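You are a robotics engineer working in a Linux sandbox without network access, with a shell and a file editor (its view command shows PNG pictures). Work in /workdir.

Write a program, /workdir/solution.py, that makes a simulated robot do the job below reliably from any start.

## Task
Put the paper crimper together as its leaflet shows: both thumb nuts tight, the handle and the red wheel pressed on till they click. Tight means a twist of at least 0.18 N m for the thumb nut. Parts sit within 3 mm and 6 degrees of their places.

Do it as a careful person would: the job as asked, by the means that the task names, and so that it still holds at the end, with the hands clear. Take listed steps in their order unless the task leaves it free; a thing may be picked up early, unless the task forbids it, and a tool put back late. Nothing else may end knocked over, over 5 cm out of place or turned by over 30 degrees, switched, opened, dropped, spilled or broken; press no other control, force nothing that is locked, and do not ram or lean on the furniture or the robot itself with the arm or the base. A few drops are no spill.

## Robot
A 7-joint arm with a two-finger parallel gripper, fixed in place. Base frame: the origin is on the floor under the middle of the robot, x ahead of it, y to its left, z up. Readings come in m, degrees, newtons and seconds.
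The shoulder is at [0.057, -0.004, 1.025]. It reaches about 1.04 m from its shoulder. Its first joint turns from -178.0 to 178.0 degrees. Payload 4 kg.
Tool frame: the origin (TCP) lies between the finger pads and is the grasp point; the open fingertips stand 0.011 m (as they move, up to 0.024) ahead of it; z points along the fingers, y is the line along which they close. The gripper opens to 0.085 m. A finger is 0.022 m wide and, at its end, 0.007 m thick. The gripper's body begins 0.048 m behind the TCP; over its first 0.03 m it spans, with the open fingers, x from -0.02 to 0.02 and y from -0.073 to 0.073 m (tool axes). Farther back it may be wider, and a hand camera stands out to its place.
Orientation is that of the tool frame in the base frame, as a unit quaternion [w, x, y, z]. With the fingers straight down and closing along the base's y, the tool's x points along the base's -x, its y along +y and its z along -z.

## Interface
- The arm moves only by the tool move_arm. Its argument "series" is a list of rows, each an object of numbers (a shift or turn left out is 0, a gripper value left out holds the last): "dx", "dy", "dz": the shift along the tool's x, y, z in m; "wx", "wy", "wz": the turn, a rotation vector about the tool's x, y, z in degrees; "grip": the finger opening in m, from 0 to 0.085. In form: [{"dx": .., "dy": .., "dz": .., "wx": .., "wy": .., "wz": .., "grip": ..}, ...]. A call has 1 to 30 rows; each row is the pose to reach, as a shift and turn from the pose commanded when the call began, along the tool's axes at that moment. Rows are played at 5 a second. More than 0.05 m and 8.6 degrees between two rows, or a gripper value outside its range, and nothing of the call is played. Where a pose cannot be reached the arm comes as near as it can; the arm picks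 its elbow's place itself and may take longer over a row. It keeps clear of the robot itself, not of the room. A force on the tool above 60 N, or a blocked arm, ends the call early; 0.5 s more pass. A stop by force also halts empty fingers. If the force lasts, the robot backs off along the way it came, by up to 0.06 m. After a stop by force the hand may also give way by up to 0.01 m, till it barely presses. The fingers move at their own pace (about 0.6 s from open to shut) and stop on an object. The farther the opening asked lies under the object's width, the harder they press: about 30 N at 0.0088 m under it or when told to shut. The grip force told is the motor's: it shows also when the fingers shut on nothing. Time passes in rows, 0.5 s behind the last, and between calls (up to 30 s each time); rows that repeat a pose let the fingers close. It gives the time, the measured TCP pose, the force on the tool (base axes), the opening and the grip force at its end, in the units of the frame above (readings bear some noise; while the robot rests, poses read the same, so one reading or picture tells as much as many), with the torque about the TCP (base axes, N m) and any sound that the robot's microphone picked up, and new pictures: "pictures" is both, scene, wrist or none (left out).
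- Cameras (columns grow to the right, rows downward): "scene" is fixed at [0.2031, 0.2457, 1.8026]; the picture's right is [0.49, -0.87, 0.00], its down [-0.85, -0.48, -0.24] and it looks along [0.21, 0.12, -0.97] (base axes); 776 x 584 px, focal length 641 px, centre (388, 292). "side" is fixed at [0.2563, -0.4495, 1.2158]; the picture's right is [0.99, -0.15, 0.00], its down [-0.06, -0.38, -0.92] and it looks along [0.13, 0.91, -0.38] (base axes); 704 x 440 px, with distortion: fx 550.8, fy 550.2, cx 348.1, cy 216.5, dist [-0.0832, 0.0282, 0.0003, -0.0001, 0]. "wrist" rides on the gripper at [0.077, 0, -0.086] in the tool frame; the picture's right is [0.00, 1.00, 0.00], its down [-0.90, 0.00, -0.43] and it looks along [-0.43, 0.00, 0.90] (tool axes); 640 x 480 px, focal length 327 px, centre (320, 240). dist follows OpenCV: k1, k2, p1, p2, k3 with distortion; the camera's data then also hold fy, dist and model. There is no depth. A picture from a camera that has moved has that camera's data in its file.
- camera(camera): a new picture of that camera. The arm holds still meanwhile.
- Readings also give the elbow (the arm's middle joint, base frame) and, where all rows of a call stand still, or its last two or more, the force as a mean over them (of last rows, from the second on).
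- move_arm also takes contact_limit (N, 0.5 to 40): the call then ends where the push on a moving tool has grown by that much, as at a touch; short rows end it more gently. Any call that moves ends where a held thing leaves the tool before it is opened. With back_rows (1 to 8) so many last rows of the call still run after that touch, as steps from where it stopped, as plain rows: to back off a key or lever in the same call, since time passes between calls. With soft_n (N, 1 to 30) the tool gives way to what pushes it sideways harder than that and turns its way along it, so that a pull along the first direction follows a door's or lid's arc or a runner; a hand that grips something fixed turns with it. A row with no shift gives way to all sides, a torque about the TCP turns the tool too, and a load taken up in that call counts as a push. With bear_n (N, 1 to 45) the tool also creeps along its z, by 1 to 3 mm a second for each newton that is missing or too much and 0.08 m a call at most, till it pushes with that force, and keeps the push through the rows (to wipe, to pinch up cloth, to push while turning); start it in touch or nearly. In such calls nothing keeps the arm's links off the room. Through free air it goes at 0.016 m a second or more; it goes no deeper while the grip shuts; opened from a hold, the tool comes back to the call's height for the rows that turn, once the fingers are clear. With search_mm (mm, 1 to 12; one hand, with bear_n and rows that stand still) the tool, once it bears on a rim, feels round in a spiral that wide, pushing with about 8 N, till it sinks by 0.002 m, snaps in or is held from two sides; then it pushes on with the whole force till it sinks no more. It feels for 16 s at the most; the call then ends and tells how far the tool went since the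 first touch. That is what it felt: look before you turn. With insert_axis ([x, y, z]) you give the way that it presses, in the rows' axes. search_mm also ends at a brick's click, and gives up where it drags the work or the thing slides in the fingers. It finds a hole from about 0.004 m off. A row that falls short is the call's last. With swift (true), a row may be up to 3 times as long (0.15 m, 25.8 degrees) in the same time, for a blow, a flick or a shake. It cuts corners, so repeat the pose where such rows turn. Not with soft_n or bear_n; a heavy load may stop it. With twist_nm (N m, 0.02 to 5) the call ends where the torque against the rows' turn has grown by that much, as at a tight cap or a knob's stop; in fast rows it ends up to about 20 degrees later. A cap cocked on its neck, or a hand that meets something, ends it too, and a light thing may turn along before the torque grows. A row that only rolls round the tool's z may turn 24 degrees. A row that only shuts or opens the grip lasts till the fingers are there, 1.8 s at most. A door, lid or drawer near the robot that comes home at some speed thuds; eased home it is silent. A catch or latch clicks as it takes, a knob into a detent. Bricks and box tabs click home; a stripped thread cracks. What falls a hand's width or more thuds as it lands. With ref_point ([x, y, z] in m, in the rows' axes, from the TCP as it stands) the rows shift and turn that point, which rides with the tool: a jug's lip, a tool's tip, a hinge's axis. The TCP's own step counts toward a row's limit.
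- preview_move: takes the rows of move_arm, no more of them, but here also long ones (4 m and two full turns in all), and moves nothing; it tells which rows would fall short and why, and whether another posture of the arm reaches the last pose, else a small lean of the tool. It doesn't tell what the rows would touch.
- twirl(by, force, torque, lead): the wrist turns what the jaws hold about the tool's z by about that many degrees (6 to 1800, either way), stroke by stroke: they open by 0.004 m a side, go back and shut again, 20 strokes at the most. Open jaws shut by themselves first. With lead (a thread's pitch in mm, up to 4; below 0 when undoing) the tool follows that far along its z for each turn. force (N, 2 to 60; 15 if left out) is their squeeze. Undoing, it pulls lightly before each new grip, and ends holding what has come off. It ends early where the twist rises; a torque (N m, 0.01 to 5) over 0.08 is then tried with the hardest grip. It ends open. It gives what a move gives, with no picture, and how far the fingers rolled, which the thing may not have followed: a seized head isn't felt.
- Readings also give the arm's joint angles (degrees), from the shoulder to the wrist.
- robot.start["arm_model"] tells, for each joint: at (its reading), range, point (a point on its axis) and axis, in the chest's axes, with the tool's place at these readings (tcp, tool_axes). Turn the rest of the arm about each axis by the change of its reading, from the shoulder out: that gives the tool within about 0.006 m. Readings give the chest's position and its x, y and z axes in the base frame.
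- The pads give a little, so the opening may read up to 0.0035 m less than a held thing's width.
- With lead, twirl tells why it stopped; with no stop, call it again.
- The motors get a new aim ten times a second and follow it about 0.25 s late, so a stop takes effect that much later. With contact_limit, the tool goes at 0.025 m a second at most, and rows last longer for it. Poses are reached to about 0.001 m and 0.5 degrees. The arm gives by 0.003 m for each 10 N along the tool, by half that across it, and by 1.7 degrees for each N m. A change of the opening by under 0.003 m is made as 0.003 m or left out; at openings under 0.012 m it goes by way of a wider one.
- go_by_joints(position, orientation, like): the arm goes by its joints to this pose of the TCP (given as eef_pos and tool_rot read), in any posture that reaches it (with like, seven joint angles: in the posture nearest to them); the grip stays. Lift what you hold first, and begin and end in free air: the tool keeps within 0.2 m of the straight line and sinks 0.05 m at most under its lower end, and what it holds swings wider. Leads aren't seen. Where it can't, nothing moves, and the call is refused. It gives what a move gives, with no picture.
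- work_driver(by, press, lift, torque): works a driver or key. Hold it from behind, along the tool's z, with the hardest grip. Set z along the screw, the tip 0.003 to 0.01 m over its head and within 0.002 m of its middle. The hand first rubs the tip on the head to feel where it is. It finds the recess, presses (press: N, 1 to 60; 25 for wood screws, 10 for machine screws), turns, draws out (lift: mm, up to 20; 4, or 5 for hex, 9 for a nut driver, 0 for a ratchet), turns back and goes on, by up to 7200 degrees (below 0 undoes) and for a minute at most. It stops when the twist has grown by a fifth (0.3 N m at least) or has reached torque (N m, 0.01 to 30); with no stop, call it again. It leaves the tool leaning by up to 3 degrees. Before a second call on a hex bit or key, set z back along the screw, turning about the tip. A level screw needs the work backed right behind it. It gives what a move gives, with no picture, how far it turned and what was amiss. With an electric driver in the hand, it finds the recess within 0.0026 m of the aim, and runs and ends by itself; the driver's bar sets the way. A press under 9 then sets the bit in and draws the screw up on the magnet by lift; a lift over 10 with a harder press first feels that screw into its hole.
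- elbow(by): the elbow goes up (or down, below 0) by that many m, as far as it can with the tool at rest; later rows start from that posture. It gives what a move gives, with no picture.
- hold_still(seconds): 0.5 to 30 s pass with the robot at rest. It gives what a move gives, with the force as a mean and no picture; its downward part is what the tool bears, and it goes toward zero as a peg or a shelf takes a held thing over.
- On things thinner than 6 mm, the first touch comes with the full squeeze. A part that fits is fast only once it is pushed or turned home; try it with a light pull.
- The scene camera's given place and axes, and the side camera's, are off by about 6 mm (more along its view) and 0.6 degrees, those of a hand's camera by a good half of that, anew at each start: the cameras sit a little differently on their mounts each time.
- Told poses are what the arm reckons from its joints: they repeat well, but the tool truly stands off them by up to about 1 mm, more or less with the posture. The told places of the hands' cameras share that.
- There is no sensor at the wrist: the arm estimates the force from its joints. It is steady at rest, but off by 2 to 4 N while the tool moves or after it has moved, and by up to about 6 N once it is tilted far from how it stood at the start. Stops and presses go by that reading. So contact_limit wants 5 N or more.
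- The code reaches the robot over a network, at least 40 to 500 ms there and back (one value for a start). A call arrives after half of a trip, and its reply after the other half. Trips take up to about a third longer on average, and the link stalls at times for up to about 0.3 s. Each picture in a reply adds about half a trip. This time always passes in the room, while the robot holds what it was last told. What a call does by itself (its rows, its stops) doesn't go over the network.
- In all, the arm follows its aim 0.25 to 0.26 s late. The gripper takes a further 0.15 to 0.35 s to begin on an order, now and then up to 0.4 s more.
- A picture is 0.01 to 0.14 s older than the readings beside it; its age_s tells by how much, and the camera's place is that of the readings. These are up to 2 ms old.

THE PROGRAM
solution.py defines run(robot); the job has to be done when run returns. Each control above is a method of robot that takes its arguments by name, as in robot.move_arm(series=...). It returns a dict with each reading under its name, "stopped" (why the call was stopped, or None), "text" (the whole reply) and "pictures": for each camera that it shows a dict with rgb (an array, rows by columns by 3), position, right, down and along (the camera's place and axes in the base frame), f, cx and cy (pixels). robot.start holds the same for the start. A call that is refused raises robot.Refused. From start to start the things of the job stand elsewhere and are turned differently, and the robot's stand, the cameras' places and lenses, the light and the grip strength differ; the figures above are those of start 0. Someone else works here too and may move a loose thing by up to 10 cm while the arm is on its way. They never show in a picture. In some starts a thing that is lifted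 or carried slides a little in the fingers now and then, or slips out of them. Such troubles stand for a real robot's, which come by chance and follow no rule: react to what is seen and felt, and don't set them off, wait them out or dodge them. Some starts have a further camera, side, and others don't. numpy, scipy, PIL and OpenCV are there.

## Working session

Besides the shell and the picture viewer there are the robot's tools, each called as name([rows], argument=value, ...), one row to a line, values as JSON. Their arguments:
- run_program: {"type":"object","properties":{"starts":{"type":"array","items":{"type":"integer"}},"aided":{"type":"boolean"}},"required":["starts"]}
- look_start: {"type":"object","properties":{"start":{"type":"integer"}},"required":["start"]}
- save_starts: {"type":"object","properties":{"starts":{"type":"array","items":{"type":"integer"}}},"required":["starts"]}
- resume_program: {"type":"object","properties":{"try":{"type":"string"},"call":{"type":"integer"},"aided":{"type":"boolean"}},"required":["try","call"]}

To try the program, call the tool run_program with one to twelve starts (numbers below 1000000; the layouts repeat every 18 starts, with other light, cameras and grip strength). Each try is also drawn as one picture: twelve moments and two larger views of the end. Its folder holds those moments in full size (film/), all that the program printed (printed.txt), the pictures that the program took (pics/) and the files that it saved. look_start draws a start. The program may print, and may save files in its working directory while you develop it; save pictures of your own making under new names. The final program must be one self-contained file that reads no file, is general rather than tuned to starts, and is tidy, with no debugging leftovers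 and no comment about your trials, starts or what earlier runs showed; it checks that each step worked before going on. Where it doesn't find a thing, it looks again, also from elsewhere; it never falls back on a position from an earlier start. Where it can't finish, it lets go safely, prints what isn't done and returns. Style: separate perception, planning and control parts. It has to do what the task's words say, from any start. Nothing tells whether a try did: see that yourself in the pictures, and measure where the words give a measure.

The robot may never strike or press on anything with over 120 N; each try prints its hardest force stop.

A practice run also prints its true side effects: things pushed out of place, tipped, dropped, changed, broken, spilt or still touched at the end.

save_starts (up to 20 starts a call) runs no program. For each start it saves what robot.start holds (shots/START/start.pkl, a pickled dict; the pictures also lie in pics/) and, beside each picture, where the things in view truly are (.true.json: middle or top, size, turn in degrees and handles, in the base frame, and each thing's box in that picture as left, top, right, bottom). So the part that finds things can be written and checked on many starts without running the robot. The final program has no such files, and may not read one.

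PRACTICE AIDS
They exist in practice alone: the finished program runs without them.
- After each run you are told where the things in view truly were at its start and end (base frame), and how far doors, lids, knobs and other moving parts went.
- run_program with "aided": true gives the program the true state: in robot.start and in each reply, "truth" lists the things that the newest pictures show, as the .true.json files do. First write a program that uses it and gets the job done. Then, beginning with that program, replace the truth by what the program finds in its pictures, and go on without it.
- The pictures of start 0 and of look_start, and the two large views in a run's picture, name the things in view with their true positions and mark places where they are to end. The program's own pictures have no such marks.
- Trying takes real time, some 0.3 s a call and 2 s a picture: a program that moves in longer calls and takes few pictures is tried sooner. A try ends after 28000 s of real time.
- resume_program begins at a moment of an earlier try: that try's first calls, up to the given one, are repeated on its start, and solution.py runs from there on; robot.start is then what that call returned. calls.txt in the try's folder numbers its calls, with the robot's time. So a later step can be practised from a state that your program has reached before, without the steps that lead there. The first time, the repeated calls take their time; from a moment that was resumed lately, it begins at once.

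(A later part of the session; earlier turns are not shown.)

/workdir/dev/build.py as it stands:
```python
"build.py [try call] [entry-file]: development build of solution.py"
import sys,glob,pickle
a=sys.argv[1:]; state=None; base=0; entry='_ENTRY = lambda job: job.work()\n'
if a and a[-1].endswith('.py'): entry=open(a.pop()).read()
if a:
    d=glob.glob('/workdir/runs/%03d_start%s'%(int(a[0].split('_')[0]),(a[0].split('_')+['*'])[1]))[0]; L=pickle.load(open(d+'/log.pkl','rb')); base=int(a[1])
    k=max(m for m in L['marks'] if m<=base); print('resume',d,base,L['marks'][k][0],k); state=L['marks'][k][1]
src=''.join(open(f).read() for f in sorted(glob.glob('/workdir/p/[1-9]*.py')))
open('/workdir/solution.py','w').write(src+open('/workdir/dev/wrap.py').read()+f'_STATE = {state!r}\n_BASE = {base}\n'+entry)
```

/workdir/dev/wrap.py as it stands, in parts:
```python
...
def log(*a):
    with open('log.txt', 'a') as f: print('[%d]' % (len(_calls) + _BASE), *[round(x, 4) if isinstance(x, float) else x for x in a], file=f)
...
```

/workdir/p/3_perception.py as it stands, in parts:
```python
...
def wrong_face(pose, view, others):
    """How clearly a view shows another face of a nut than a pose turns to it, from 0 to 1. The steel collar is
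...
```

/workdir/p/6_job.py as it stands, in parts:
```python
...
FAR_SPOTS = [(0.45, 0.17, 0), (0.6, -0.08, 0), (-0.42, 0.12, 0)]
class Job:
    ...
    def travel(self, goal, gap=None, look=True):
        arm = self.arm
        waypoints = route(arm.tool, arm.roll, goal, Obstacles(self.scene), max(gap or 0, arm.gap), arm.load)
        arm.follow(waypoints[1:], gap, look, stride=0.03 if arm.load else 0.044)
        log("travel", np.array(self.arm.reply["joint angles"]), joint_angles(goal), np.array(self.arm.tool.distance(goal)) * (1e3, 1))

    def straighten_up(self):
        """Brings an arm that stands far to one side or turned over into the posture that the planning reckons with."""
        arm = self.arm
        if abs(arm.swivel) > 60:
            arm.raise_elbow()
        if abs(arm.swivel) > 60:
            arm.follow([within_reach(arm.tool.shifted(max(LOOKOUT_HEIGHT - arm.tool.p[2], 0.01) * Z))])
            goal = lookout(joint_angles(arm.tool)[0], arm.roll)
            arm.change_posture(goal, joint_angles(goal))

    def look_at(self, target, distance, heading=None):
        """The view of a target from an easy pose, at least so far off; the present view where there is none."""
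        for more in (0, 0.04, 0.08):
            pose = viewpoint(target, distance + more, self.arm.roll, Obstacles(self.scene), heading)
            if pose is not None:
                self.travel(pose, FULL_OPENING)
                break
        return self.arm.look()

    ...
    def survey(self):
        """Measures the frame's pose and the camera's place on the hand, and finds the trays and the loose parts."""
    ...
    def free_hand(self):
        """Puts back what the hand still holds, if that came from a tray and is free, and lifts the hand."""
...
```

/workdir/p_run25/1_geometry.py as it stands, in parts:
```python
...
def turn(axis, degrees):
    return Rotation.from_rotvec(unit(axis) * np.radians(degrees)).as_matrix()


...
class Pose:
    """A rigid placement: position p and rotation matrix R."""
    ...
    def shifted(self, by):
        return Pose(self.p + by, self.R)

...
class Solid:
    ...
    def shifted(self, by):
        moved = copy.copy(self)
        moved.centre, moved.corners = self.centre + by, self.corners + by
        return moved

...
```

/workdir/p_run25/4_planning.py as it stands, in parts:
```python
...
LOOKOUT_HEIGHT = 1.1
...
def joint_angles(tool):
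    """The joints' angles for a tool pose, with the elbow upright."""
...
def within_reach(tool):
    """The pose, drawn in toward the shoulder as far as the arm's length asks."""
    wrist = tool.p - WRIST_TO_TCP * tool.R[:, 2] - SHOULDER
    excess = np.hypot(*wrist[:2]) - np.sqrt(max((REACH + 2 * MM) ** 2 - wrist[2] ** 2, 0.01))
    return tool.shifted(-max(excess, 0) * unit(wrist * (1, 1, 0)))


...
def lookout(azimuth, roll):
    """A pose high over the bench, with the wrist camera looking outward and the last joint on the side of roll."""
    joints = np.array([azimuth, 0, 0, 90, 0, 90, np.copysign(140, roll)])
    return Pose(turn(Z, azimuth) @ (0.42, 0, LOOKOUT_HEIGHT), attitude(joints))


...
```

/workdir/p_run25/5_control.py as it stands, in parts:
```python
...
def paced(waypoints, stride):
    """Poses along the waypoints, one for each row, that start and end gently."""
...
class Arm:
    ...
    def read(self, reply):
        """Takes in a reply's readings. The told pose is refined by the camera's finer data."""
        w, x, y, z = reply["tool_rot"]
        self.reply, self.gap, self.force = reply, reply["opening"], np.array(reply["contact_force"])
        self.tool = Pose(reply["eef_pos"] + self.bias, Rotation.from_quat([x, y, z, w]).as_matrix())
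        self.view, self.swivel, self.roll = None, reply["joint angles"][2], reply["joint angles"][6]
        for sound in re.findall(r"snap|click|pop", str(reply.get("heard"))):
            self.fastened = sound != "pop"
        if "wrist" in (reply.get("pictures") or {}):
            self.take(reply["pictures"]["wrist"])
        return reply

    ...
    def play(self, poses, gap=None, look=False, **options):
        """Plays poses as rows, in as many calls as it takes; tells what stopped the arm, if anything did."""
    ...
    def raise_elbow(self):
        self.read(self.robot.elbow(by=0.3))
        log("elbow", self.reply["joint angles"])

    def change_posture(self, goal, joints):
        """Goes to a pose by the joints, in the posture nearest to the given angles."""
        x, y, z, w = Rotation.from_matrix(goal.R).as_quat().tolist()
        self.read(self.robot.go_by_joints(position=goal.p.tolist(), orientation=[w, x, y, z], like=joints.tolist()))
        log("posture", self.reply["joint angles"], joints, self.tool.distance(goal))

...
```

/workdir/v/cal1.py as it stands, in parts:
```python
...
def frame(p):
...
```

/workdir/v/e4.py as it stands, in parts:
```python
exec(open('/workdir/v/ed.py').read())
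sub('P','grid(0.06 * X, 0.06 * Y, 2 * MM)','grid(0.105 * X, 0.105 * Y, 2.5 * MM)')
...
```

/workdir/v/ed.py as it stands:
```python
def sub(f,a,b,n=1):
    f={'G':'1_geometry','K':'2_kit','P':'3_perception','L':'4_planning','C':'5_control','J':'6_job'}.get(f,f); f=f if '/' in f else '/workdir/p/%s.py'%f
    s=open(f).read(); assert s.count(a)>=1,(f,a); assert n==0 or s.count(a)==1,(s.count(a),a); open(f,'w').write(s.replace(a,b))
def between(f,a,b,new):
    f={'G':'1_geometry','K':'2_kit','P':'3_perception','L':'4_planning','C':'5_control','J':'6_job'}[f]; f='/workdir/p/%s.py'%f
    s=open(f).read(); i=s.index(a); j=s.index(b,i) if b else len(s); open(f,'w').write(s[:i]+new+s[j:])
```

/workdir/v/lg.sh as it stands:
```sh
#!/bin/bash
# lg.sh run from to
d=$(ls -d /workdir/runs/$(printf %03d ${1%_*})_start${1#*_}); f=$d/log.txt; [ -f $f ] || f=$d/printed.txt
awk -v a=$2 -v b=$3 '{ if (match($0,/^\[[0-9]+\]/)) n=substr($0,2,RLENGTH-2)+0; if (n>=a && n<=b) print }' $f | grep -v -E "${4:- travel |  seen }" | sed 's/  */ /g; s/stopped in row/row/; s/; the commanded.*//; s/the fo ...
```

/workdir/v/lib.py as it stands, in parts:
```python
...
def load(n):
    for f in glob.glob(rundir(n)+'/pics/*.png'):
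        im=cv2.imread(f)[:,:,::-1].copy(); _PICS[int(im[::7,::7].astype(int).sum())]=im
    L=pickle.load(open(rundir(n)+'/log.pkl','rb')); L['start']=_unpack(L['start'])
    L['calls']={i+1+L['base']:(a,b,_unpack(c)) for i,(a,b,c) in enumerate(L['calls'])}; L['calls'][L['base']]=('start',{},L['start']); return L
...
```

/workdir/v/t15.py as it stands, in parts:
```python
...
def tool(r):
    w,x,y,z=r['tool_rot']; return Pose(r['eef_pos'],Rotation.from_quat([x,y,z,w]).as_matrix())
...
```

```bash
cd /workdir; v/lg.sh 26_507 0 150 ' travel |  seen [^t]|seen turn' | head -120
```

```text
[9] frame [491.07 10.49 738.84] -89.8905 mount [-4.45 0.21 10.68 -1.65 3.92 -0.36] 0.8932
[9] seen thumb nut [350.94 -49.43 748. ] 0 [-0. 0. 1.] 0.74
[9] ===== right thumb nut 746.2 [-5.9, 32.5, 51.6, 80.6, -25.4, 79.1, -31.7]
[9] grasp 2.3069 True False lean 0.0216 0.0 0.0263
[10] hover thumb nut [348.95 -43.76 747.89] 0.8549 0.017 179.942 0
[10] grasp 20.8412 False False lean 29.9692 60.0 0.0263
[11] hover thumb nut [348.23 -44.48 747.98] 0.7981 0.001 0.0305 0
[13] down [-0.63 -0.49 0.18] [-0.84 0.27 -0.2 ] 0.8436
[13] both [-0.75 0.31 -0.22]
[14] closed 0.0264 40.3 [ 2.1 -1.6 2.4]
[15] ===== right thumb nut held 813.3 [-12.7, 38.2, 35.0, 126.0, -52.3, 58.9, -5.7]
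[18] grasp 9.3137 False False lean 59.5959 30.0 0.0263
[20] hover thumb nut [ 415.39 -275.51 756.6 ] 0.806 0.0067 0.4901 0
[20] grasp 9.6385 False False lean 59.9693 30.0 0.0263
[21] hover thumb nut [ 415.44 -275.51 756.62] 0.7935 0.0001 0.149 0
[23] down [0.4 0.15 0.25] [-0.27 0.02 0.13] 0.7696
[23] both [0.12 0.28 1.15]
[24] closed 0.026 40.2 [-1.1 -1.1 2.2]
[25] ===== right thumb nut held 852.6 [27.2, 89.6, 80.5, 82.4, -27.4, 76.1, -92.9]
[26] STOP move_arm row 10: the held thing left the tool
[26] SETBACK the thumb nut left the fingers [ 464. -259.04 837.88]
[26] ===== right thumb nut setback 855.3 [0.9, 73.1, 60.8, 56.6, -23.2, 101.1, -48.5]
[28] ! out of reach, approached as far as the arm can: row 1
[28] elbow [-13.8, 60.0, 16.7, 53.9, 10.0, 103.0, -69.2]
[33] frame [491.44 10.97 739.34] -90.0278 mount [-4.17 0.21 10.29 -1.69 3.87 -0.34] 0.8933
[33] seen thumb nut [ 325.79 -206.35 751.98] -45 [-0. 0. 1.] 0.98
[33] inspect [ 325.79 -206.35 751.98] -44.9947
[35] flat [ 325.47 -206.43 751.18] 4.2821 [-0. 0. 1.] 0.8603
[35] ===== right thumb nut 910.0 [-21.8, 23.6, 14.9, 127.6, -12.2, 29.8, -51.9]
[35] grasp 2.7658 True False lean 0.0797 0.0 0.0263
[36] hover thumb nut [ 325.89 -206.14 751.96] 0.843 0.0009 0.0716 0
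[38] down [0.11 0.66 0.41] [-0.19 0.22 -0.05] 0.7996
[38] both [0.16 0.1 0.38]
[39] closed 0.026 40.0 [ 0.2 -0.2 1.1]
[40] STOP move_arm row 9: the held thing left the tool
[40] SETBACK the thumb nut left the fingers [ 325.78 -205.25 819.12]
[40] ===== right thumb nut setback 927.1 [-46.4, 26.6, -11.0, 124.7, 9.9, 29.6, 32.1]
[41] ! heard: thud
[46] frame [491.36 11.4 739.13] -90.0815 mount [-4.33 0.2 10.52 -1.76 3.83 -0.37] 0.8327
[48] guide 0.0 [-0.03 -0.55 -1.09]
[50] inspect [ 390.57 -329.72 792. ] 0.0
[52] flat [0. 0. 8.] 0.0 [0. 0. 1.] 0.0
[52] askew [ 394.06 -343.09 764.24] 70.2937 [0.01 1. 0.01] 0.3246
[52] inspect [ 397.67 -343.78 768. ] 0.0
[54] flat [0. 0. 8.] 0.0 [0. 0. 1.] 0.0
[54] askew [ 395.38 -344.8 757.7 ] 120.8296 [0.38 0.92 0.11] 0.3601
[54] inspect [ 230.99 -146.29 747. ] 0.0
[56] flat [0. 0. 8.] 0.0 [0. 0. 1.] 0.0
[56] askew [ 229.08 -142.14 750.68] 92.7764 [-0.71 0.7 0.07] 0.0617
[58] inspect [473.94 92.09 843. ] 0.0
[60] flat [0. 0. 8.] 0.0 [0. 0. 1.] 0.0
[60] askew [471.79 84.79 860.67] 16.5733 [ 0.03 -0.01 1. ] 0.5432
[60] inspect [206. 99.22 750. ] 0.0
[62] flat [0. 0. 8.] 0.0 [0. 0. 1.] 0.0
[62] askew [217.63 103.9 760.03] -1.7138 [ 0.76 -0.02 -0.65] 0.13
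[62] inspect [206.9 -81.81 747. ] 0.0
[64] flat [0. 0. 8.] 0.0 [0. 0. 1.] 0.0
[64] askew [218.95 -79.52 766.18] -124.6092 [-0.13 0.99 0.03] 0.2068
[66] inspect [ 648.07 -146.7 777. ] 0.0
[68] flat [0. 0. 8.] 0.0 [0. 0. 1.] 0.0
[68] askew [ 638.47 -153.46 779.88] -97.0877 [0.72 0.67 0.19] 0.3574
[68] inspect [ 651.34 -185.86 777. ] 0.0
[70] flat [0. 0. 8.] 0.0 [0. 0. 1.] 0.0
[70] askew [ 659.03 -176.95 784.93] 14.9907 [ 0.6 0.77 -0.21] 0.443
[70] inspect [510.53 -92.15 747. ] 0.0
[72] flat [0. 0. 8.] 0.0 [0. 0. 1.] 0.0
[72] askew [501.41 -90.58 757.44] -7.4322 [ 0.58 0.74 -0.34] 0.1328
[74] inspect [466. 77. 843.] 0.0
[76] flat [444.97 110.65 752.58] -143.6607 [ 0. 1. -0.] 0.286
[76] askew [471.85 85.45 861.87] 12.3083 [-0.02 0.04 1. ] 0.6282
[76] inspect [639.35 150.97 786. ] 0.0
[78] flat [0. 0. 8.] 0.0 [0. 0. 1.] 0.0
[78] askew [641.14 147.78 776.05] -97.5082 [ 0.26 0.93 -0.26] 0.5786
[78] inspect [623.42 189.33 783. ] 0.0
[80] flat [0. 0. 8.] 0.0 [0. 0. 1.] 0.0
[80] askew [625.84 182.33 778.38] 90.5571 [ 0.17 0.98 -0.06] 0.3184
[82] inspect [ 231.17 -168.89 747. ] 0.0
[84] flat [0. 0. 8.] 0.0 [0. 0. 1.] 0.0
[84] askew [ 233.22 -157.95 752.65] 163.7788 [ 0.03 0.99 -0.11] 0.0446
[86] inspect [ 405.94 -366.86 756.59] -160.324
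[88] flat [0. 0. 8.] 0.0 [0. 0. 1.] 0.0
[88] askew [ 399.7 -366.33 755.83] -157.8429 [-0.05 0.97 0.22] 0.4821
[88] inspect [ 412.22 -380.31 816. ] 0.0
[90] flat [0. 0. 8.] 0.0 [0. 0. 1.] 0.0
[90] askew [ 397.79 -372.8 800.8 ] -146.11 [-0.76 0.56 0.32] 0.4032
[92] inspect [301.68 245.02 834. ] 0.0
[94] flat [0. 0. 8.] 0.0 [0. 0. 1.] 0.0
[94] askew [303.6 256.63 811.13] 91.1342 [-0.23 0.97 0.05] 0.0551
[94] inspect [314.93 243.56 849. ] 0.0
[96] flat [0. 0. 8.] 0.0 [0. 0. 1.] 0.0
[96] askew [312.83 237.31 813.2 ] -87.9379 [-0.21 0.98 0.01] 0.0286
[96] inspect [521.04 387.19 747. ] 0.0
[98] flat [0. 0. 8.] 0.0 [0. 0. 1.] 0.0
[98] askew [522.09 380.24 750.63] -19.3059 [-0.08 1. 0.06] 0.2856
[100] inspect [334.18 166.33 855. ] 0.0
[102] flat [0. 0. 8.] 0.0 [0. 0. 1.] 0.0
[102] askew [324.28 168.46 837.39] 90.8805 [ 0.03 0.98 -0.19] 0.0227
[102] inspect [290.25 201.76 834. ] 0.0
[104] flat [0. 0. 8.] 0.0 [0. 0. 1.] 0.0
[104] askew [302.54 202.98 814.14] 92.975 [0.22 0.97 0.08] 0.1092
[104] inspect [457.67 12.53 747. ] 0.0
[106] flat [0. 0. 8.] 0.0 [0. 0. 1.] 0.0
[106] askew [0. 0. 8.] 0.0 [0. 0. 1.] 0.0
[108] inspect [ 373.2 -375.01 774. ] 0.0
[110] flat [0. 0. 8.] 0.0 [0. 0. 1.] 0.0
[110] askew [ 362.06 -383.99 754.63] -154.6547 [0.16 0.97 0.18] 0.5633
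[110] inspect [ 233.77 -220.87 747. ] 0.0
[112] flat [ 222.25 -196.48 751.81] 91.2254 [-0. 1. 0.] 0.2285
[112] askew [0. 0. 8.] 0.0 [0. 0. 1.] 0.0
[114] inspect [ 536.02 -378.54 747. ] 0.0
[116] flat [0. 0. 8.] 0.0 [0. 0. 1.] 0.0
[116] askew [ 529.56 -379.78 755.88] 43.6268 [ 0.27 0.95 -0.14] 0.3058
[116] inspect [ 669.96 -501.85 765. ] 0.0
[118] flat [0. 0. 8.] 0.0 [0. 0. 1.] 0.0
[118] askew [ 664.46 -505.45 750.91] 179.8348 [ 0.68 0.73 -0.03] 0.3399
[118] inspect [ 621.52 -502.53 756. ] 0.0
[120] flat [0. 0. 8.] 0.0 [0. 0. 1.] 0.0
[120] askew [ 618.41 -509.93 776.24] -156.0089 [-0.13 0.99 -0. ] 0.1833
[122] inspect [ 398.24 -378.52 765. ] 0.0
[124] flat [0. 0. 8.] 0.0 [0. 0. 1.] 0.0
```

```bash
cd /workdir; v/lg.sh 26_507 120 150 '  seen |flat|askew'; sed -n '36,42p' runs/026_start507/calls.txt; python3 - <<'E'
exec(open('/workdir/v/lib.py').read())
L=load('26_507')
for i in range(124,150):
    n,k,o=L['calls'][i]
    if 'eef_pos' in o: print(i,n,np.array(o['eef_pos'])*1e3,o['joint angles'])
E
```

```text
[120] travel [-46.7 67.3 -40.8 46.4 53.1 71.2 -73. ] [-33.92 61.93 0. 47.36 13.5 62.2 -58.33] [1.06 0.44]
[121] travel [-88.2 63.1 -71.7 45.7 48. 86.2 45.5] [-69.33 49.28 0. 47.93 -14.41 77.96 72.53] [1.63 0.23]
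[122] travel [-62.5 54.6 -41. 46.5 47.6 86.2 -86. ] [-49.11 49.28 0. 47.93 14.41 77.96 -72.53] [1.93 0.16]
[122] inspect [ 398.24 -378.52 765. ] 0.0
[123] travel [-87.6 60.1 -70.7 92.3 59.1 72.2 17.2] [-51.39 37.7 0. 93.85 0. 48.45 63.17] [1.77 0.27]
[124] travel [-71.1 46.6 -44.5 92.2 37.5 57.5 -93.7] [-45.04 37.7 0. 93.85 -0. 48.45 -63.17] [0.51 0.35]
[124] inspect [ 382.74 -464.94 873. ] 0.0
[125] travel [-88.2 56.3 -73.5 70.2 52.8 87.9 28.5] [-58.07 37.11 0. 72.04 0. 70.85 62.84] [0.67 0.34]
[126] travel [-75.7 45.6 -48.4 70.7 33.4 77.6 -85.7] [-52.4 37.11 0. 72.04 -0. 70.85 -62.84] [0.85 0.23]
[126] inspect [ 397.68 -400.54 795. ] 0.0
[127] travel [-87.9 59. -72.5 87.1 57.5 76.6 19.9] [-52.94 36.89 0. 88.51 0. 54.6 63.07] [0.88 0.32]
[128] travel [-73.4 46.5 -47.4 86.6 36.4 63.6 -91.8] [-46.8 36.89 0. 88.51 -0. 54.6 -63.07] [0.98 0.39]
[129] travel [ 10.8 68.6 -83.4 40.3 60.2 92. 44.8] [ 28.13 52.2 0. 41.96 -14.25 80.85 71.53] [4.37 0.28]
[130] travel [ 32.7 61.1 -58.8 40.5 63.7 93.7 -87.4] [ 47.87 52.2 0. 41.96 14.25 80.85 -71.53] [1.06 0.1 ]
[130] inspect [633.21 236.17 786. ] 0.0
[131] travel [-18.6 64.2 -76.5 91.7 71.7 64. -32.3] [18.5 38.03 0. 93.22 -8.44 34.82 25.23] [0.79 0.34]
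[132] travel [ 8.2 58.6 -55.7 75.3 63.7 75.1 -108.2] [ 33.85 45.76 0. 76.85 17.69 53.85 -81.51] [1.11 0.41]
[132] inspect [623.16 208.68 747. ] 0.0
[133] travel [-29.1 64.5 -68.8 115.6 103.3 42.1 -60.9] [ 12.02 39.09 0. 117.01 -109.2 12.1 130.07] [1.34 0.1 ]
[135] travel [ 71.8 61.1 56.2 90.8 152.4 -40. 122. ] [ 41.5 49.19 0. 89.42 43.81 45.54 -113.73] [0.68 0.18]
[135] inspect [634.65 301.06 873. ] 0.0
[137] ! out of reach, approached as far as the arm can: row 12 (row 12: joint 7 at its end (1 is at the shoulder); short by 0.002 m and 8.0 degrees)
[138] ! out of reach, approached as far as the arm can: row 1
[138] elbow [54.6, 74.2, 111.0, 47.8, 94.8, -113.4, -175.2]
[139] ! out of reach, approached as far as the arm can: row 2 (row 2: joint 7 at its end (1 is at the shoulder); short by 0.002 m and 8.0 degrees)
[139] SETBACK the arm stopped short (out of reach) [606.51 313.06 957.76]
[139] ===== right thumb nut setback 1762.8 [54.8, 74.3, 111.1, 48.1, 94.8, -113.4, -175.1]
[140] ! out of reach, approached as far as the arm can: row 4 (row 4: joint 6, 7 at its end (1 is at the shoulder); short by 0.009 m and 0.0 degrees)
[141] ! out of reach, approached as far as the arm can: row 1
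[141] elbow [54.2, 73.0, 112.0, 46.5, 94.5, -114.7, -175.6]
[142] ! out of reach, approached as far as the arm can: row 2 (row 2: joint 6, 7 at its end (1 is at the shoulder); short by 0.019 m and 0.0 degrees)
[143] ! out of reach, approached as far as the arm can: row 1
[143] elbow [53.7, 71.2, 113.2, 45.4, 94.3, -116.5, -175.2]
[144] ! out of reach, approached as far as the arm can: row 2 (row 2: joint 6, 7 at its end (1 is at the shoulder); short by 0.023 m and 0.0 degrees)
[144] SETBACK the arm stopped short (out of reach) [ 600.91 307.56 1007.76]
[144] ===== right thumb nut setback 1770.6 [53.3, 70.1, 113.2, 44.1, 94.6, -117.2, -175.6]
[145] ! out of reach, approached as far as the arm can: row 4 (row 4: joint 6, 7 at its end (1 is at the shoulder); short by 0.009 m and 0.0 degrees)
[146] ! out of reach, approached as far as the arm can: row 2 (row 2: joint 6, 7 at its end (1 is at the shoulder); short by 0.012 m and 6.0 degrees)
[147] ! out of reach, approached as far as the arm can: row 1
[147] elbow [54.0, 69.6, 113.9, 46.6, 95.7, -117.4, -175.4]
[148] ! out of reach, approached as far as the arm can: row 2 (row 2: joint 6, 7 at its end (1 is at the shoulder); short by 0.011 m and 6.0 degrees)
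[149] ! out of reach, approached as far as the arm can: row 4 (row 4: joint 6, 7 at its end (1 is at the shoulder); short by 0.009 m and 0.0 degrees)
[149] end; cpu 508.46
36 163.8 s move_arm
37 166.4 s move_arm
38 167.8 s move_arm
39 169.7 s move_arm
40 172.7 s move_arm
41 176.7 s move_arm
42 179.0 s move_arm
124 move_arm [ 407.6 -349.6  840.1] [-71.1, 46.6, -44.5, 92.2, 37.5, 57.5, -93.7]
125 move_arm [ 351.3 -468.9  947.9] [-88.2, 56.3, -73.5, 70.2, 52.8, 87.9, 28.5]
126 move_arm [ 395.7 -436.8  948.2] [-75.7, 45.6, -48.4, 70.7, 33.4, 77.6, -85.7]
127 move_arm [ 366.3 -407.2  869.4] [-87.9, 59.0, -72.5, 87.1, 57.5, 76.6, 19.9]
128 move_arm [ 408.5 -371.9  870.6] [-73.4, 46.5, -47.4, 86.6, 36.4, 63.6, -91.8]
129 move_arm [618.9 382.6 957.1] [10.8, 68.6, -83.4, 40.3, 60.2, 92.0, 44.8]
130 move_arm [567.5 449.3 961.6] [32.7, 61.1, -58.8, 40.5, 63.7, 93.7, -87.4]
131 move_arm [593.2 204.4 850. ] [-18.6, 64.2, -76.5, 91.7, 71.7, 64.0, -32.3]
132 move_arm [594.2 266.1 849.7] [8.2, 58.6, -55.7, 75.3, 63.7, 75.1, -108.2]
133 move_arm [569.1 170.1 797. ] [-29.1, 64.5, -68.8, 115.6, 103.3, 42.1, -60.9]
134 move_arm [572.9 229.7 860. ] [42.7, 45.8, 30.6, 78.1, 160.0, -61.1, 67.0]
135 move_arm [573.5 249.2 796. ] [71.8, 61.1, 56.2, 90.8, 152.4, -40.0, 122.0]
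136 move_arm [597.8 294.3 921. ] [64.0, 72.0, 95.9, 59.3, 117.1, -95.9, -86.5]
137 move_arm [607.6 311.5 958. ] [54.3, 75.1, 113.4, 47.9, 92.4, -114.6, -175.2]
138 elbow [607.4 311.7 958.2] [54.6, 74.2, 111.0, 47.8, 94.8, -113.4, -175.2]
139 move_arm [606.5 312.1 957.9] [54.8, 74.3, 111.1, 48.1, 94.8, -113.4, -175.1]
140 move_arm [605.9 310.8 974. ] [53.4, 74.9, 117.4, 46.4, 89.2, -117.4, -175.7]
141 elbow [605.7 311.2 974.2] [54.2, 73.0, 112.0, 46.5, 94.5, -114.7, -175.6]
142 move_arm [602.3 307.8 996.8] [53.4, 71.9, 115.3, 45.4, 92.2, -117.5, -175.1]
143 elbow [602.3 307.9 997.1] [53.7, 71.2, 113.2, 45.4, 94.3, -116.5, -175.2]
144 move_arm [ 600.9  306.6 1007.9] [53.3, 70.1, 113.2, 44.1, 94.6, -117.2, -175.6]
145 move_arm [ 600.1  305.9 1015.8] [53.4, 69.4, 113.5, 43.7, 95.0, -117.4, -175.3]
146 move_arm [ 596.7  298.5 1014.9] [54.1, 69.6, 113.9, 46.6, 95.7, -117.4, -175.4]
147 elbow [ 596.8  298.5 1015.1] [54.0, 69.6, 113.9, 46.6, 95.7, -117.4, -175.4]
148 move_arm [ 593.5  290.8 1014.2] [54.8, 69.9, 114.5, 49.7, 96.5, -117.3, -175.3]
149 move_arm [ 593.3  289.4 1022.2] [54.4, 69.0, 114.4, 48.6, 96.7, -117.8, -175.6]
```

```bash
cd /workdir; cat > /tmp/e.py <<'E'
exec(open('/workdir/v/ed.py').read())
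between('J','    def straighten_up(self):','    def look_at(self','''    def straighten_up(self):
        """Brings an arm that stands far to one side or turned over into the posture that the planning reckons with."""
        arm = self.arm
        if abs(arm.swivel) > 60 and arm.bend > 0:
            arm.raise_elbow()
        if abs(arm.swivel) > 60 or arm.bend < 0:
            high = within_reach(arm.tool.shifted(max(LOOKOUT_HEIGHT - arm.tool.p[2], 0.01) * Z))
            arm.play(paced([arm.tool, high], 0.04))
            goal = lookout(joint_angles(arm.tool)[0], arm.roll)
            arm.change_posture(goal, joint_angles(goal))

''')
sub('J','''        """The view of a target from an easy pose, at least so far off; the present view where there is none."""
''','''        """The view of a target from an easy pose, at least so far off; the present view where there is none."""
        if self.arm.bend < 0:
            self.straighten_up()
''')
sub('C','''        self.view, self.swivel, self.roll = None, reply["joint angles"][2], reply["joint angles"][6]
''','''        self.view = None
        self.swivel, self.bend, self.roll = (reply["joint angles"][joint] for joint in (2, 5, 6))
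''')
E
python3 /tmp/e.py; python3 - <<'E'
import glob,pickle,numpy as np
for f in sorted(glob.glob('/workdir/shots/*/start.pkl'))[:60]:
    s=pickle.load(open(f,'rb')); print(s['joint angles'][2],s['joint angles'][5],end=' | ')
print()
import re
for d in sorted(glob.glob('/workdir/runs/0[12]*/log.txt')):
    q=[np.array(m.replace(',',' ').split(),float) for m in re.findall(r'travel \[(.*?)\]',open(d).read())]
    q=[a for a in q if len(a)==7]
    if q and min(a[5] for a in q)<10: print(d,[a[5] for a in q if a[5]<10])
E
cat > dev/e_t.py <<'E'
def _ENTRY(job):
    job.free_hand(); job.survey(); print(job.arm.reply['joint angles'])
E
python3 dev/build.py 26_507 139 dev/e_t.py
```

```text
-63.5 85.2 | 3.0 85.6 | -2.0 72.5 | -6.4 83.9 | -0.1 76.8 | -89.3 95.9 | -81.5 88.3 | -9.2 81.5 | -55.6 81.2 | -2.6 74.3 | -8.3 71.2 | -12.3 78.8 | -6.6 78.5 | -45.7 82.4 | -8.4 74.5 | 0.2 66.9 | -92.1 95.4 | 36.6 77.6 | -2.1 84.0 | 0.5 74.0 | -1.2 70.4 | -53.1 79.2 | -20.0 73.5 | -51.7 72.7 | -42.2 78.2 | -1.2 80.2 | -39.4 76.7 | 33.8 78.8 | -66.5 83.5 | 43.8 74.9 | 43.4 71.1 | 1.7 82.9 | -41.4 70.9 | -2.8 72.1 | -48.5 77.5 | 0.9 69.1 | -69.4 82.2 | -41.6 71.6 | 79.5 96.5 | -0.5 68.8 | -1.0 72.7 | -39.6 70.3 | -69.2 88.5 | -3.6 70.1 | -2.6 72.7 | -63.7 78.8 | -9.1 77.9 | -13.9 75.9 | -62.5 88.3 | -1.3 76.9 | -37.7 72.4 | 40.9 79.4 | -26.2 84.2 | 26.2 83.0 | -1.3 71.8 | -0.2 76.4 | -8.2 84.3 | 0.9 82.9 | 
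/workdir/runs/026_start507/log.txt [np.float64(4.4), np.float64(-40.0)]
resume /workdir/runs/026_start507 139 right thumb nut setback 139
```

resume_program(try="026_start507", call=139, aided=true)

```text
start 507: the program ran to its end; ended at 755 s after 6 calls; force stops 0; side effects: none; picture: runs/027_start507/film.png
truly, at the start (base frame, m): fluted roller middle [0.46, 0.255, 0.762], turned -166.0 degrees; rubber roller middle [0.53, 0.267, 0.762], turned -159.0 degrees; bridge plate middle [0.365, 0.252, 0.76], turned -88.0 degrees; feed table middle [0.55, -0.232, 0.753], turned -90.0 degrees; bearing block middle [0.4, -0.19, 0.754], turned -90.0 degrees; bearing block middle [0.358, -0.19, 0.754], turned -94.0 degrees; feed table middle [0.472, -0.232, 0.753], turned -90.0 degrees; bearing block middle [0.421, -0.288, 0.754], turned 78.0 degrees; bearing block middle [0.343, -0.245, 0.754], turned -90.0 degrees; thumb nut middle [0.35, -0.31, 0.752], turned -90.0 degrees; thumb nut middle [0.295, -0.14, 0.748], turned -127.0 degrees; carrying handle middle [0.373, -0.363, 0.751], turned 28.0 degrees; turning wheel middle [0.51, -0.365, 0.757], turned -90.0 degrees; crimper frame middle [0.49, 0.01, 0.804], turned -90.0 degrees; crimper leaflet middle [0.713, 0.001, 0.873], turned -89.0 degrees; fittings tray middle [0.45, -0.29, 0.746], turned -90.0 degrees
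truly, at the end (base frame, m): fluted roller middle [0.49, 0.0, 0.782], turned 180.0 degrees; rubber roller middle [0.49, 0.011, 0.818], turned 0.0 degrees; bridge plate middle [0.49, 0.01, 0.856], turned -90.0 degrees; feed table middle [0.443, 0.01, 0.803], turned 90.0 degrees; bearing block middle [0.49, -0.064, 0.836], turned -90.0 degrees; feed table middle [0.537, 0.01, 0.803], turned -90.0 degrees; bearing block middle [0.49, -0.064, 0.8], turned 90.0 degrees; bearing block middle [0.49, 0.084, 0.836], turned -90.0 degrees; thumb nut middle [0.348, -0.044, 0.748], turned -146.0 degrees; thumb nut middle [0.472, 0.084, 0.863], turned -108.0 degrees; carrying handle middle [0.373, -0.363, 0.751], turned 28.0 degrees; turning wheel middle [0.51, -0.365, 0.757], turned -90.0 degrees; fittings tray middle [0.45, -0.29, 0.746], turned -90.0 degrees; crimper frame middle [0.49, 0.01, 0.804], turned -90.0 degrees; crimper leaflet middle [0.713, 0.001, 0.873], turned -89.0 degrees; folded cream t-shirt middle [0.605, -0.604, 0.771], turned -89.0 degrees
[-19.1, 26.6, 23.0, 80.7, -10.0, 74.7, 102.7]
```

resume_program(try="026_start507", call=273, aided=true)

```text
start 507: the program ran to its end; ended at 1706 s after 6 calls; force stops 7, the hardest at 70 N; side effects: shirt pile was pushed out of place; picture: runs/028_start507/film.png
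truly, at the start (base frame, m): fluted roller middle [0.46, 0.255, 0.762], turned -166.0 degrees; rubber roller middle [0.53, 0.267, 0.762], turned -159.0 degrees; bridge plate middle [0.365, 0.252, 0.76], turned -88.0 degrees; feed table middle [0.55, -0.232, 0.753], turned -90.0 degrees; bearing block middle [0.4, -0.19, 0.754], turned -90.0 degrees; bearing block middle [0.358, -0.19, 0.754], turned -94.0 degrees; feed table middle [0.472, -0.232, 0.753], turned -90.0 degrees; bearing block middle [0.421, -0.288, 0.754], turned 78.0 degrees; bearing block middle [0.343, -0.245, 0.754], turned -90.0 degrees; thumb nut middle [0.35, -0.31, 0.752], turned -90.0 degrees; thumb nut middle [0.295, -0.14, 0.748], turned -127.0 degrees; carrying handle middle [0.373, -0.363, 0.751], turned 28.0 degrees; turning wheel middle [0.51, -0.365, 0.757], turned -90.0 degrees; crimper frame middle [0.49, 0.01, 0.804], turned -90.0 degrees; crimper leaflet middle [0.713, 0.001, 0.873], turned -89.0 degrees; fittings tray middle [0.45, -0.29, 0.746], turned -90.0 degrees
truly, at the end (base frame, m): fluted roller middle [0.488, 0.0, 0.782], turned 179.0 degrees; rubber roller middle [0.488, 0.011, 0.818], turned -1.0 degrees; bridge plate middle [0.488, 0.01, 0.856], turned -91.0 degrees; feed table middle [0.442, 0.011, 0.803], turned 89.0 degrees; bearing block middle [0.487, -0.064, 0.836], turned -91.0 degrees; feed table middle [0.535, 0.01, 0.803], turned -91.0 degrees; bearing block middle [0.487, -0.064, 0.8], turned 89.0 degrees; bearing block middle [0.489, 0.084, 0.836], turned -91.0 degrees; thumb nut middle [0.637, -0.401, 0.752], turned -11.0 degrees; thumb nut middle [0.471, 0.084, 0.863], turned -110.0 degrees; carrying handle middle [0.468, -0.423, 0.751], turned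 45.0 degrees; turning wheel middle [0.654, -0.476, 0.757], turned -88.0 degrees; fittings tray middle [0.573, -0.408, 0.746], turned -145.0 degrees; crimper frame middle [0.488, 0.01, 0.804], turned -91.0 degrees
[-33.0, 27.2, 1.7, 78.7, -1.0, 74.7, 79.8]
```

```bash
cd /workdir; cat runs/028_start507/log.txt | cut -c1-200; cat runs/028_start507/calls.txt; ls runs/028_start507/film; python3 - <<'E'
exec(open('/workdir/v/lib.py').read())
L=load('28_507')
for i in sorted(L['calls']):
    n,k,o=L['calls'][i]
    if 'eef_pos' in o: print(i,n,o['clock'],np.array(o['eef_pos'])*1e3,o['joint angles'],o['contact_force'],o['opening'],o.get('stopped'))
L=load('26_507'); o=L['calls'][139][2]; print('orig',o['clock'],o['eef_pos'],o['joint angles'])
E
```

```text
[141] travel [ 17.4  20.5  21.8  94.6  -8.2  66.5 -81.9] [  1.83  20.06   0.    93.95  -0.    65.99 -90.32] [1.25 0.23]
[142] travel [ 3.6 19.8  3.3 94.4 -1.3 66.1  1.3] [ 1.51 19.76  0.   94.4  -0.   65.84 -0.  ] [0.67 0.35]
[143] travel [-10.3  21.  -15.4  93.5   5.8  66.4  85.1] [ 1.2  20.06  0.   93.95  0.   65.99 90.32] [0.97 0.17]
[144] travel [ 18.8  25.1 -27.4  85.3  11.9  72.9  72.5] [36.93 22.34  0.   86.11  0.   71.54 83.07] [1.21 0.33]
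[145] travel [-33.   27.2   1.7  78.7  -1.   74.7  79.8] [-33.7   26.65   0.    79.3    0.    74.05  78.7 ] [1.74 0.52]
[145] frame [489.46  10.38 738.54] -90.6692 mount [-4.43  0.19 10.66 -1.81  3.82 -0.37] 0.9052
[145]   seen roller tray [436.   255.08 751.5 ] -88 [0. 0. 1.] 0.65
[145]   seen fittings tray [ 571.94 -400.65  746.  ] -142 [0. 0. 1.] 0.47
[145]   seen thumb nut [ 638.16 -400.79  751.98] 7 [-0.  0.  1.] 0.95
[145]   seen carrying handle [ 468.96 -421.58  751.06] 45 [-0.  1.  0.] 0.94
[145] end; cpu 20.5071
1 0.2 s camera
2 15.3 s move_arm
3 17.7 s move_arm
4 21.9 s move_arm
5 26.0 s move_arm
6 29.0 s move_arm
7 33.4 s move_arm
8 67.7 s move_arm
9 70.7 s move_arm
10 73.1 s move_arm
11 75.2 s move_arm
12 78.2 s move_arm
13 82.2 s move_arm
14 84.4 s move_arm
15 90.5 s move_arm
16 93.3 s move_arm
17 98.9 s move_arm
18 102.0 s move_arm
19 104.5 s move_arm
20 106.5 s move_arm
21 109.5 s move_arm
22 113.5 s move_arm
23 115.7 s move_arm
24 119.0 s move_arm
25 121.8 s move_arm
26 129.4 s move_arm
27 132.6 s move_arm
28 135.3 s move_arm
29 137.5 s move_arm
30 140.5 s move_arm
31 147.1 s move_arm
32 149.4 s move_arm
33 152.9 s move_arm
34 155.5 s move_arm
35 160.4 s move_arm
36 163.8 s move_arm
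37 166.4 s move_arm
38 167.8 s move_arm
39 169.7 s move_arm
40 172.7 s move_arm
41 176.7 s move_arm
42 179.0 s move_arm
43 183.8 s move_arm
44 186.4 s move_arm
45 191.6 s move_arm
46 194.8 s move_arm
47 197.5 s move_arm
48 200.1 s move_arm
49 203.9 s move_arm
50 208.1 s move_arm
51 212.2 s move_arm
52 215.4 s move_arm
53 219.8 s move_arm
54 244.2 s move_arm
55 249.2 s move_arm
56 255.8 s move_arm
57 258.8 s move_arm
58 261.4 s move_arm
59 262.8 s move_arm
60 264.6 s move_arm
61 267.6 s move_arm
62 271.1 s move_arm
63 273.4 s move_arm
64 278.2 s move_arm
65 280.8 s move_arm
66 286.2 s move_arm
67 288.5 s move_arm
68 291.2 s move_arm
69 293.2 s move_arm
70 296.2 s move_arm
71 300.0 s move_arm
72 302.3 s move_arm
73 306.9 s move_arm
74 308.4 s move_arm
75 309.0 s camera
76 312.4 s move_arm
77 317.1 s move_arm
78 320.5 s move_arm
79 323.3 s move_arm
80 325.3 s move_arm
81 328.3 s move_arm
82 332.6 s move_arm
83 334.9 s move_arm
84 338.4 s move_arm
85 340.9 s move_arm
86 344.7 s move_arm
87 347.9 s move_arm
88 350.7 s move_arm
89 352.7 s move_arm
90 355.7 s move_arm
91 358.9 s move_arm
92 361.1 s move_arm
93 364.8 s move_arm
94 367.4 s move_arm
95 372.0 s move_arm
96 374.9 s move_arm
97 377.5 s move_arm
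98 379.7 s move_arm
99 382.7 s move_arm
100 386.6 s move_arm
101 388.9 s move_arm
102 392.9 s move_arm
103 395.7 s move_arm
104 401.5 s move_arm
105 404.3 s move_arm
106 406.8 s move_arm
107 408.8 s move_arm
108 411.9 s move_arm
109 415.2 s move_arm
110 417.8 s move_arm
111 421.8 s move_arm
112 425.9 s move_arm
113 430.1 s move_arm
114 433.3 s move_arm
115 437.7 s move_arm
116 458.0 s move_arm
117 462.8 s move_arm
118 478.7 s move_arm
119 481.6 s move_arm
120 484.1 s move_arm
121 486.3 s move_arm
122 489.3 s move_arm
123 493.0 s move_arm
124 495.4 s move_arm
125 499.0 s move_arm
126 547.7 s twirl
127 549.6 s move_arm
128 598.1 s twirl
129 599.3 s move_arm
130 648.2 s twirl
131 649.4 s move_arm
132 689.6 s twirl
133 690.0 s camera
134 692.4 s move_arm
135 693.0 s camera
136 708.8 s move_arm
137 709.5 s camera
138 727.4 s move_arm
139 729.9 s move_arm
140 734.1 s move_arm
141 738.4 s move_arm
142 741.8 s move_arm
143 746.2 s move_arm
144 769.1 s move_arm
145 802.5 s move_arm
146 805.4 s move_arm
147 808.2 s move_arm
148 810.3 s move_arm
149 813.3 s move_arm
150 818.7 s move_arm
151 821.8 s move_arm
152 824.8 s move_arm
153 834.1 s move_arm
154 836.8 s move_arm
155 841.9 s move_arm
156 844.9 s move_arm
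157 847.6 s move_arm
158 849.6 s move_arm
159 852.6 s move_arm
160 857.4 s move_arm
161 859.7 s move_arm
162 861.6 s elbow
163 868.0 s move_arm
164 872.2 s move_arm
165 876.5 s move_arm
166 880.2 s move_arm
167 884.8 s move_arm
168 907.0 s move_arm
169 912.1 s move_arm
170 918.9 s move_arm
171 921.7 s move_arm
172 924.4 s move_arm
173 926.4 s move_arm
174 929.4 s move_arm
175 931.9 s move_arm
176 935.9 s move_arm
177 940.0 s move_arm
178 944.2 s move_arm
179 946.7 s move_arm
180 951.4 s move_arm
181 972.4 s move_arm
182 977.2 s move_arm
183 983.0 s move_arm
184 987.7 s move_arm
185 995.6 s move_arm
186 1000.7 s move_arm
187 1014.8 s move_arm
188 1019.6 s move_arm
189 1034.1 s move_arm
190 1035.8 s move_arm
191 1050.3 s move_arm
192 1053.1 s move_arm
193 1060.6 s move_arm
194 1065.6 s move_arm
195 1071.7 s move_arm
196 1074.6 s move_arm
197 1088.9 s move_arm
198 1090.7 s move_arm
199 1104.7 s move_arm
200 1107.5 s move_arm
201 1114.3 s move_arm
202 1118.5 s move_arm
203 1132.2 s move_arm
204 1136.0 s move_arm
205 1149.7 s move_arm
206 1151.3 s move_arm
207 1165.2 s move_arm
208 1170.2 s move_arm
209 1175.4 s move_arm
210 1180.4 s move_arm
211 1185.8 s move_arm
212 1187.2 s move_arm
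213 1198.1 s move_arm
214 1199.7 s move_arm
215 1211.2 s move_arm
216 1216.0 s move_arm
217 1223.8 s move_arm
218 1228.8 s move_arm
219 1242.5 s move_arm
220 1247.4 s move_arm
221 1255.2 s move_arm
222 1258.0 s move_arm
223 1273.9 s move_arm
224 1279.0 s move_arm
225 1293.7 s move_arm
226 1298.9 s move_arm
227 1304.8 s move_arm
228 1308.1 s move_arm
229 1324.0 s move_arm
230 1328.8 s move_arm
231 1343.6 s move_arm
232 1348.6 s move_arm
233 1365.5 s move_arm
234 1370.3 s move_arm
235 1378.3 s move_arm
236 1382.6 s move_arm
237 1398.1 s move_arm
238 1401.3 s move_arm
239 1419.1 s move_arm
240 1423.7 s move_arm
241 1430.3 s move_arm
242 1435.2 s move_arm
243 1443.0 s move_arm
244 1448.0 s move_arm
245 1464.3 s move_arm
246 1469.5 s move_arm
247 1484.6 s move_arm
248 1488.7 s move_arm
249 1494.0 s move_arm
250 1496.6 s move_arm
251 1509.9 s move_arm
252 1512.3 s move_arm
253 1527.1 s move_arm
254 1531.3 s move_arm
255 1545.8 s move_arm
256 1550.0 s move_arm
257 1558.3 s move_arm
258 1563.0 s move_arm
259 1579.4 s move_arm
260 1584.4 s move_arm
261 1599.1 s move_arm
262 1604.2 s move_arm
263 1619.7 s move_arm
264 1621.5 s move_arm
265 1627.8 s move_arm
266 1631.8 s move_arm
267 1646.9 s move_arm
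268 1654.1 s move_arm
269 1656.5 s move_arm
270 1668.5 s move_arm
271 1673.5 s move_arm
272 1678.6 s elbow
273 1681.5 s move_arm
274 1684.1 s move_arm
275 1689.3 s move_arm
276 1693.6 s move_arm
277 1697.8 s move_arm
278 1701.0 s move_arm
279 1705.5 s move_arm
00_727s.png
01_769s.png
02_857s.png
03_907s.png
04_1034s.png
05_1089s.png
06_1211s.png
07_1279s.png
08_1424s.png
09_1510s.png
10_1684s.png
11_1706s.png
139 start 1681.5 [ 423.   -75.  1095.2] [-39.2, 20.3, -0.1, 86.9, -33.5, 98.0, 85.6] [0.5, -1.2, 2.8] 0.0852 None
140 move_arm 1684.1 [ 422.5  -75.3 1146.1] [-39.3, 18.6, -0.2, 79.8, -34.5, 105.2, 80.6] [0.2, -1.4, 2.1] 0.0852 None
141 move_arm 1689.3 [491.6  13.7 982.7] [17.4, 20.5, 21.8, 94.6, -8.2, 66.5, -81.9] [0.2, 0.7, 1.1] 0.0852 None
142 move_arm 1693.6 [488.4  10.2 982.6] [3.6, 19.8, 3.3, 94.4, -1.3, 66.1, 1.3] [-0.5, 0.6, 0.3] 0.0852 None
143 move_arm 1697.8 [491.1   7.6 983.2] [-10.3, 21.0, -15.4, 93.5, 5.8, 66.4, 85.1] [-0.9, 1.4, 1.0] 0.0852 None
144 move_arm 1701.0 [ 424.9  275.2 1004.5] [18.8, 25.1, -27.4, 85.3, 11.9, 72.9, 72.5] [0.3, -0.8, 2.4] 0.0852 None
145 move_arm 1705.5 [ 468.6 -273.8 1003.8] [-33.0, 27.2, 1.7, 78.7, -1.0, 74.7, 79.8] [1.7, 0.9, 0.6] 0.0852 None
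orig 1762.8 [0.6065, 0.3121, 0.9579] [54.8, 74.3, 111.1, 48.1, 94.8, -113.4, -175.1]
```

View /workdir/runs/028_start507/film.png

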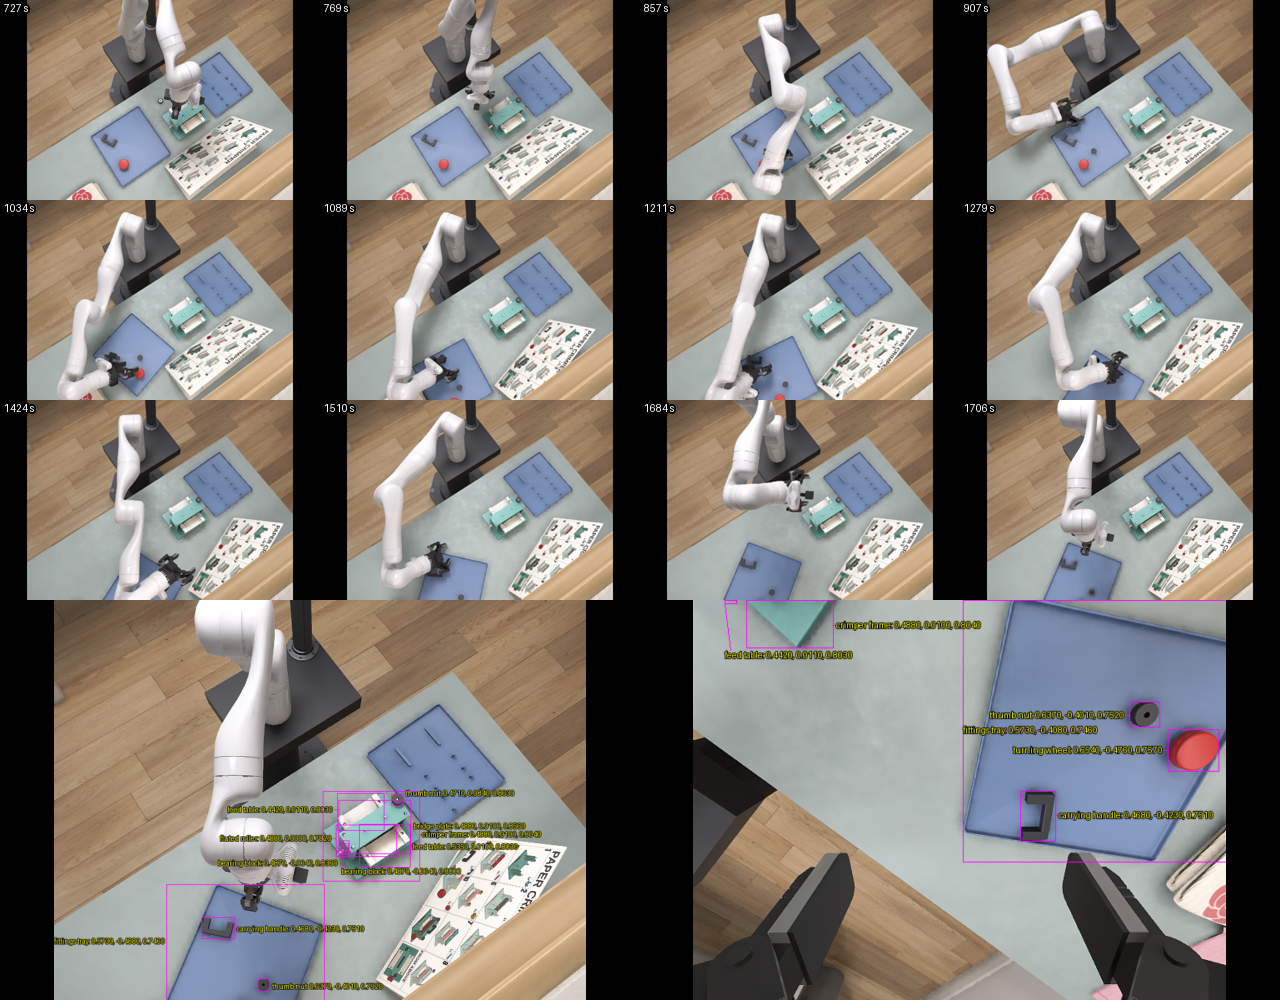

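```bash
cd /workdir
cat > dev/e_t.py <<'E'
def _ENTRY(job):
    arm = job.arm
    job.survey()
    o = [0.0]
    for pos, like in (((0.55, 0.30, 1.0), [54.8, 74.3, 111.1, 48.1, 94.8, -113.4, -175.1]), ((0.5, 0.22, 0.97), [71.8, 61.1, 56.2, 90.8, 152.4, -40., 122.])):
        job.travel(lookout(25, arm.roll))
        R = lookout(25, arm.roll).R @ turn(Y, 25)
        try:
            arm.change_posture(Pose(pos, R), np.array(like))
        except job.troubles as e:
            print('setup refused', e); continue
        print('set up', arm.reply['joint angles'], arm.tool.p)
        if o[0]: job.look_at(job.scene.frame.centre, 0.3)
        else: job.free_hand(); job.survey()
        o[0] = 1
        print('after', arm.reply['joint angles'], arm.tool.p)
E
python3 dev/build.py dev/e_t.py
```

```text
(no output)
```

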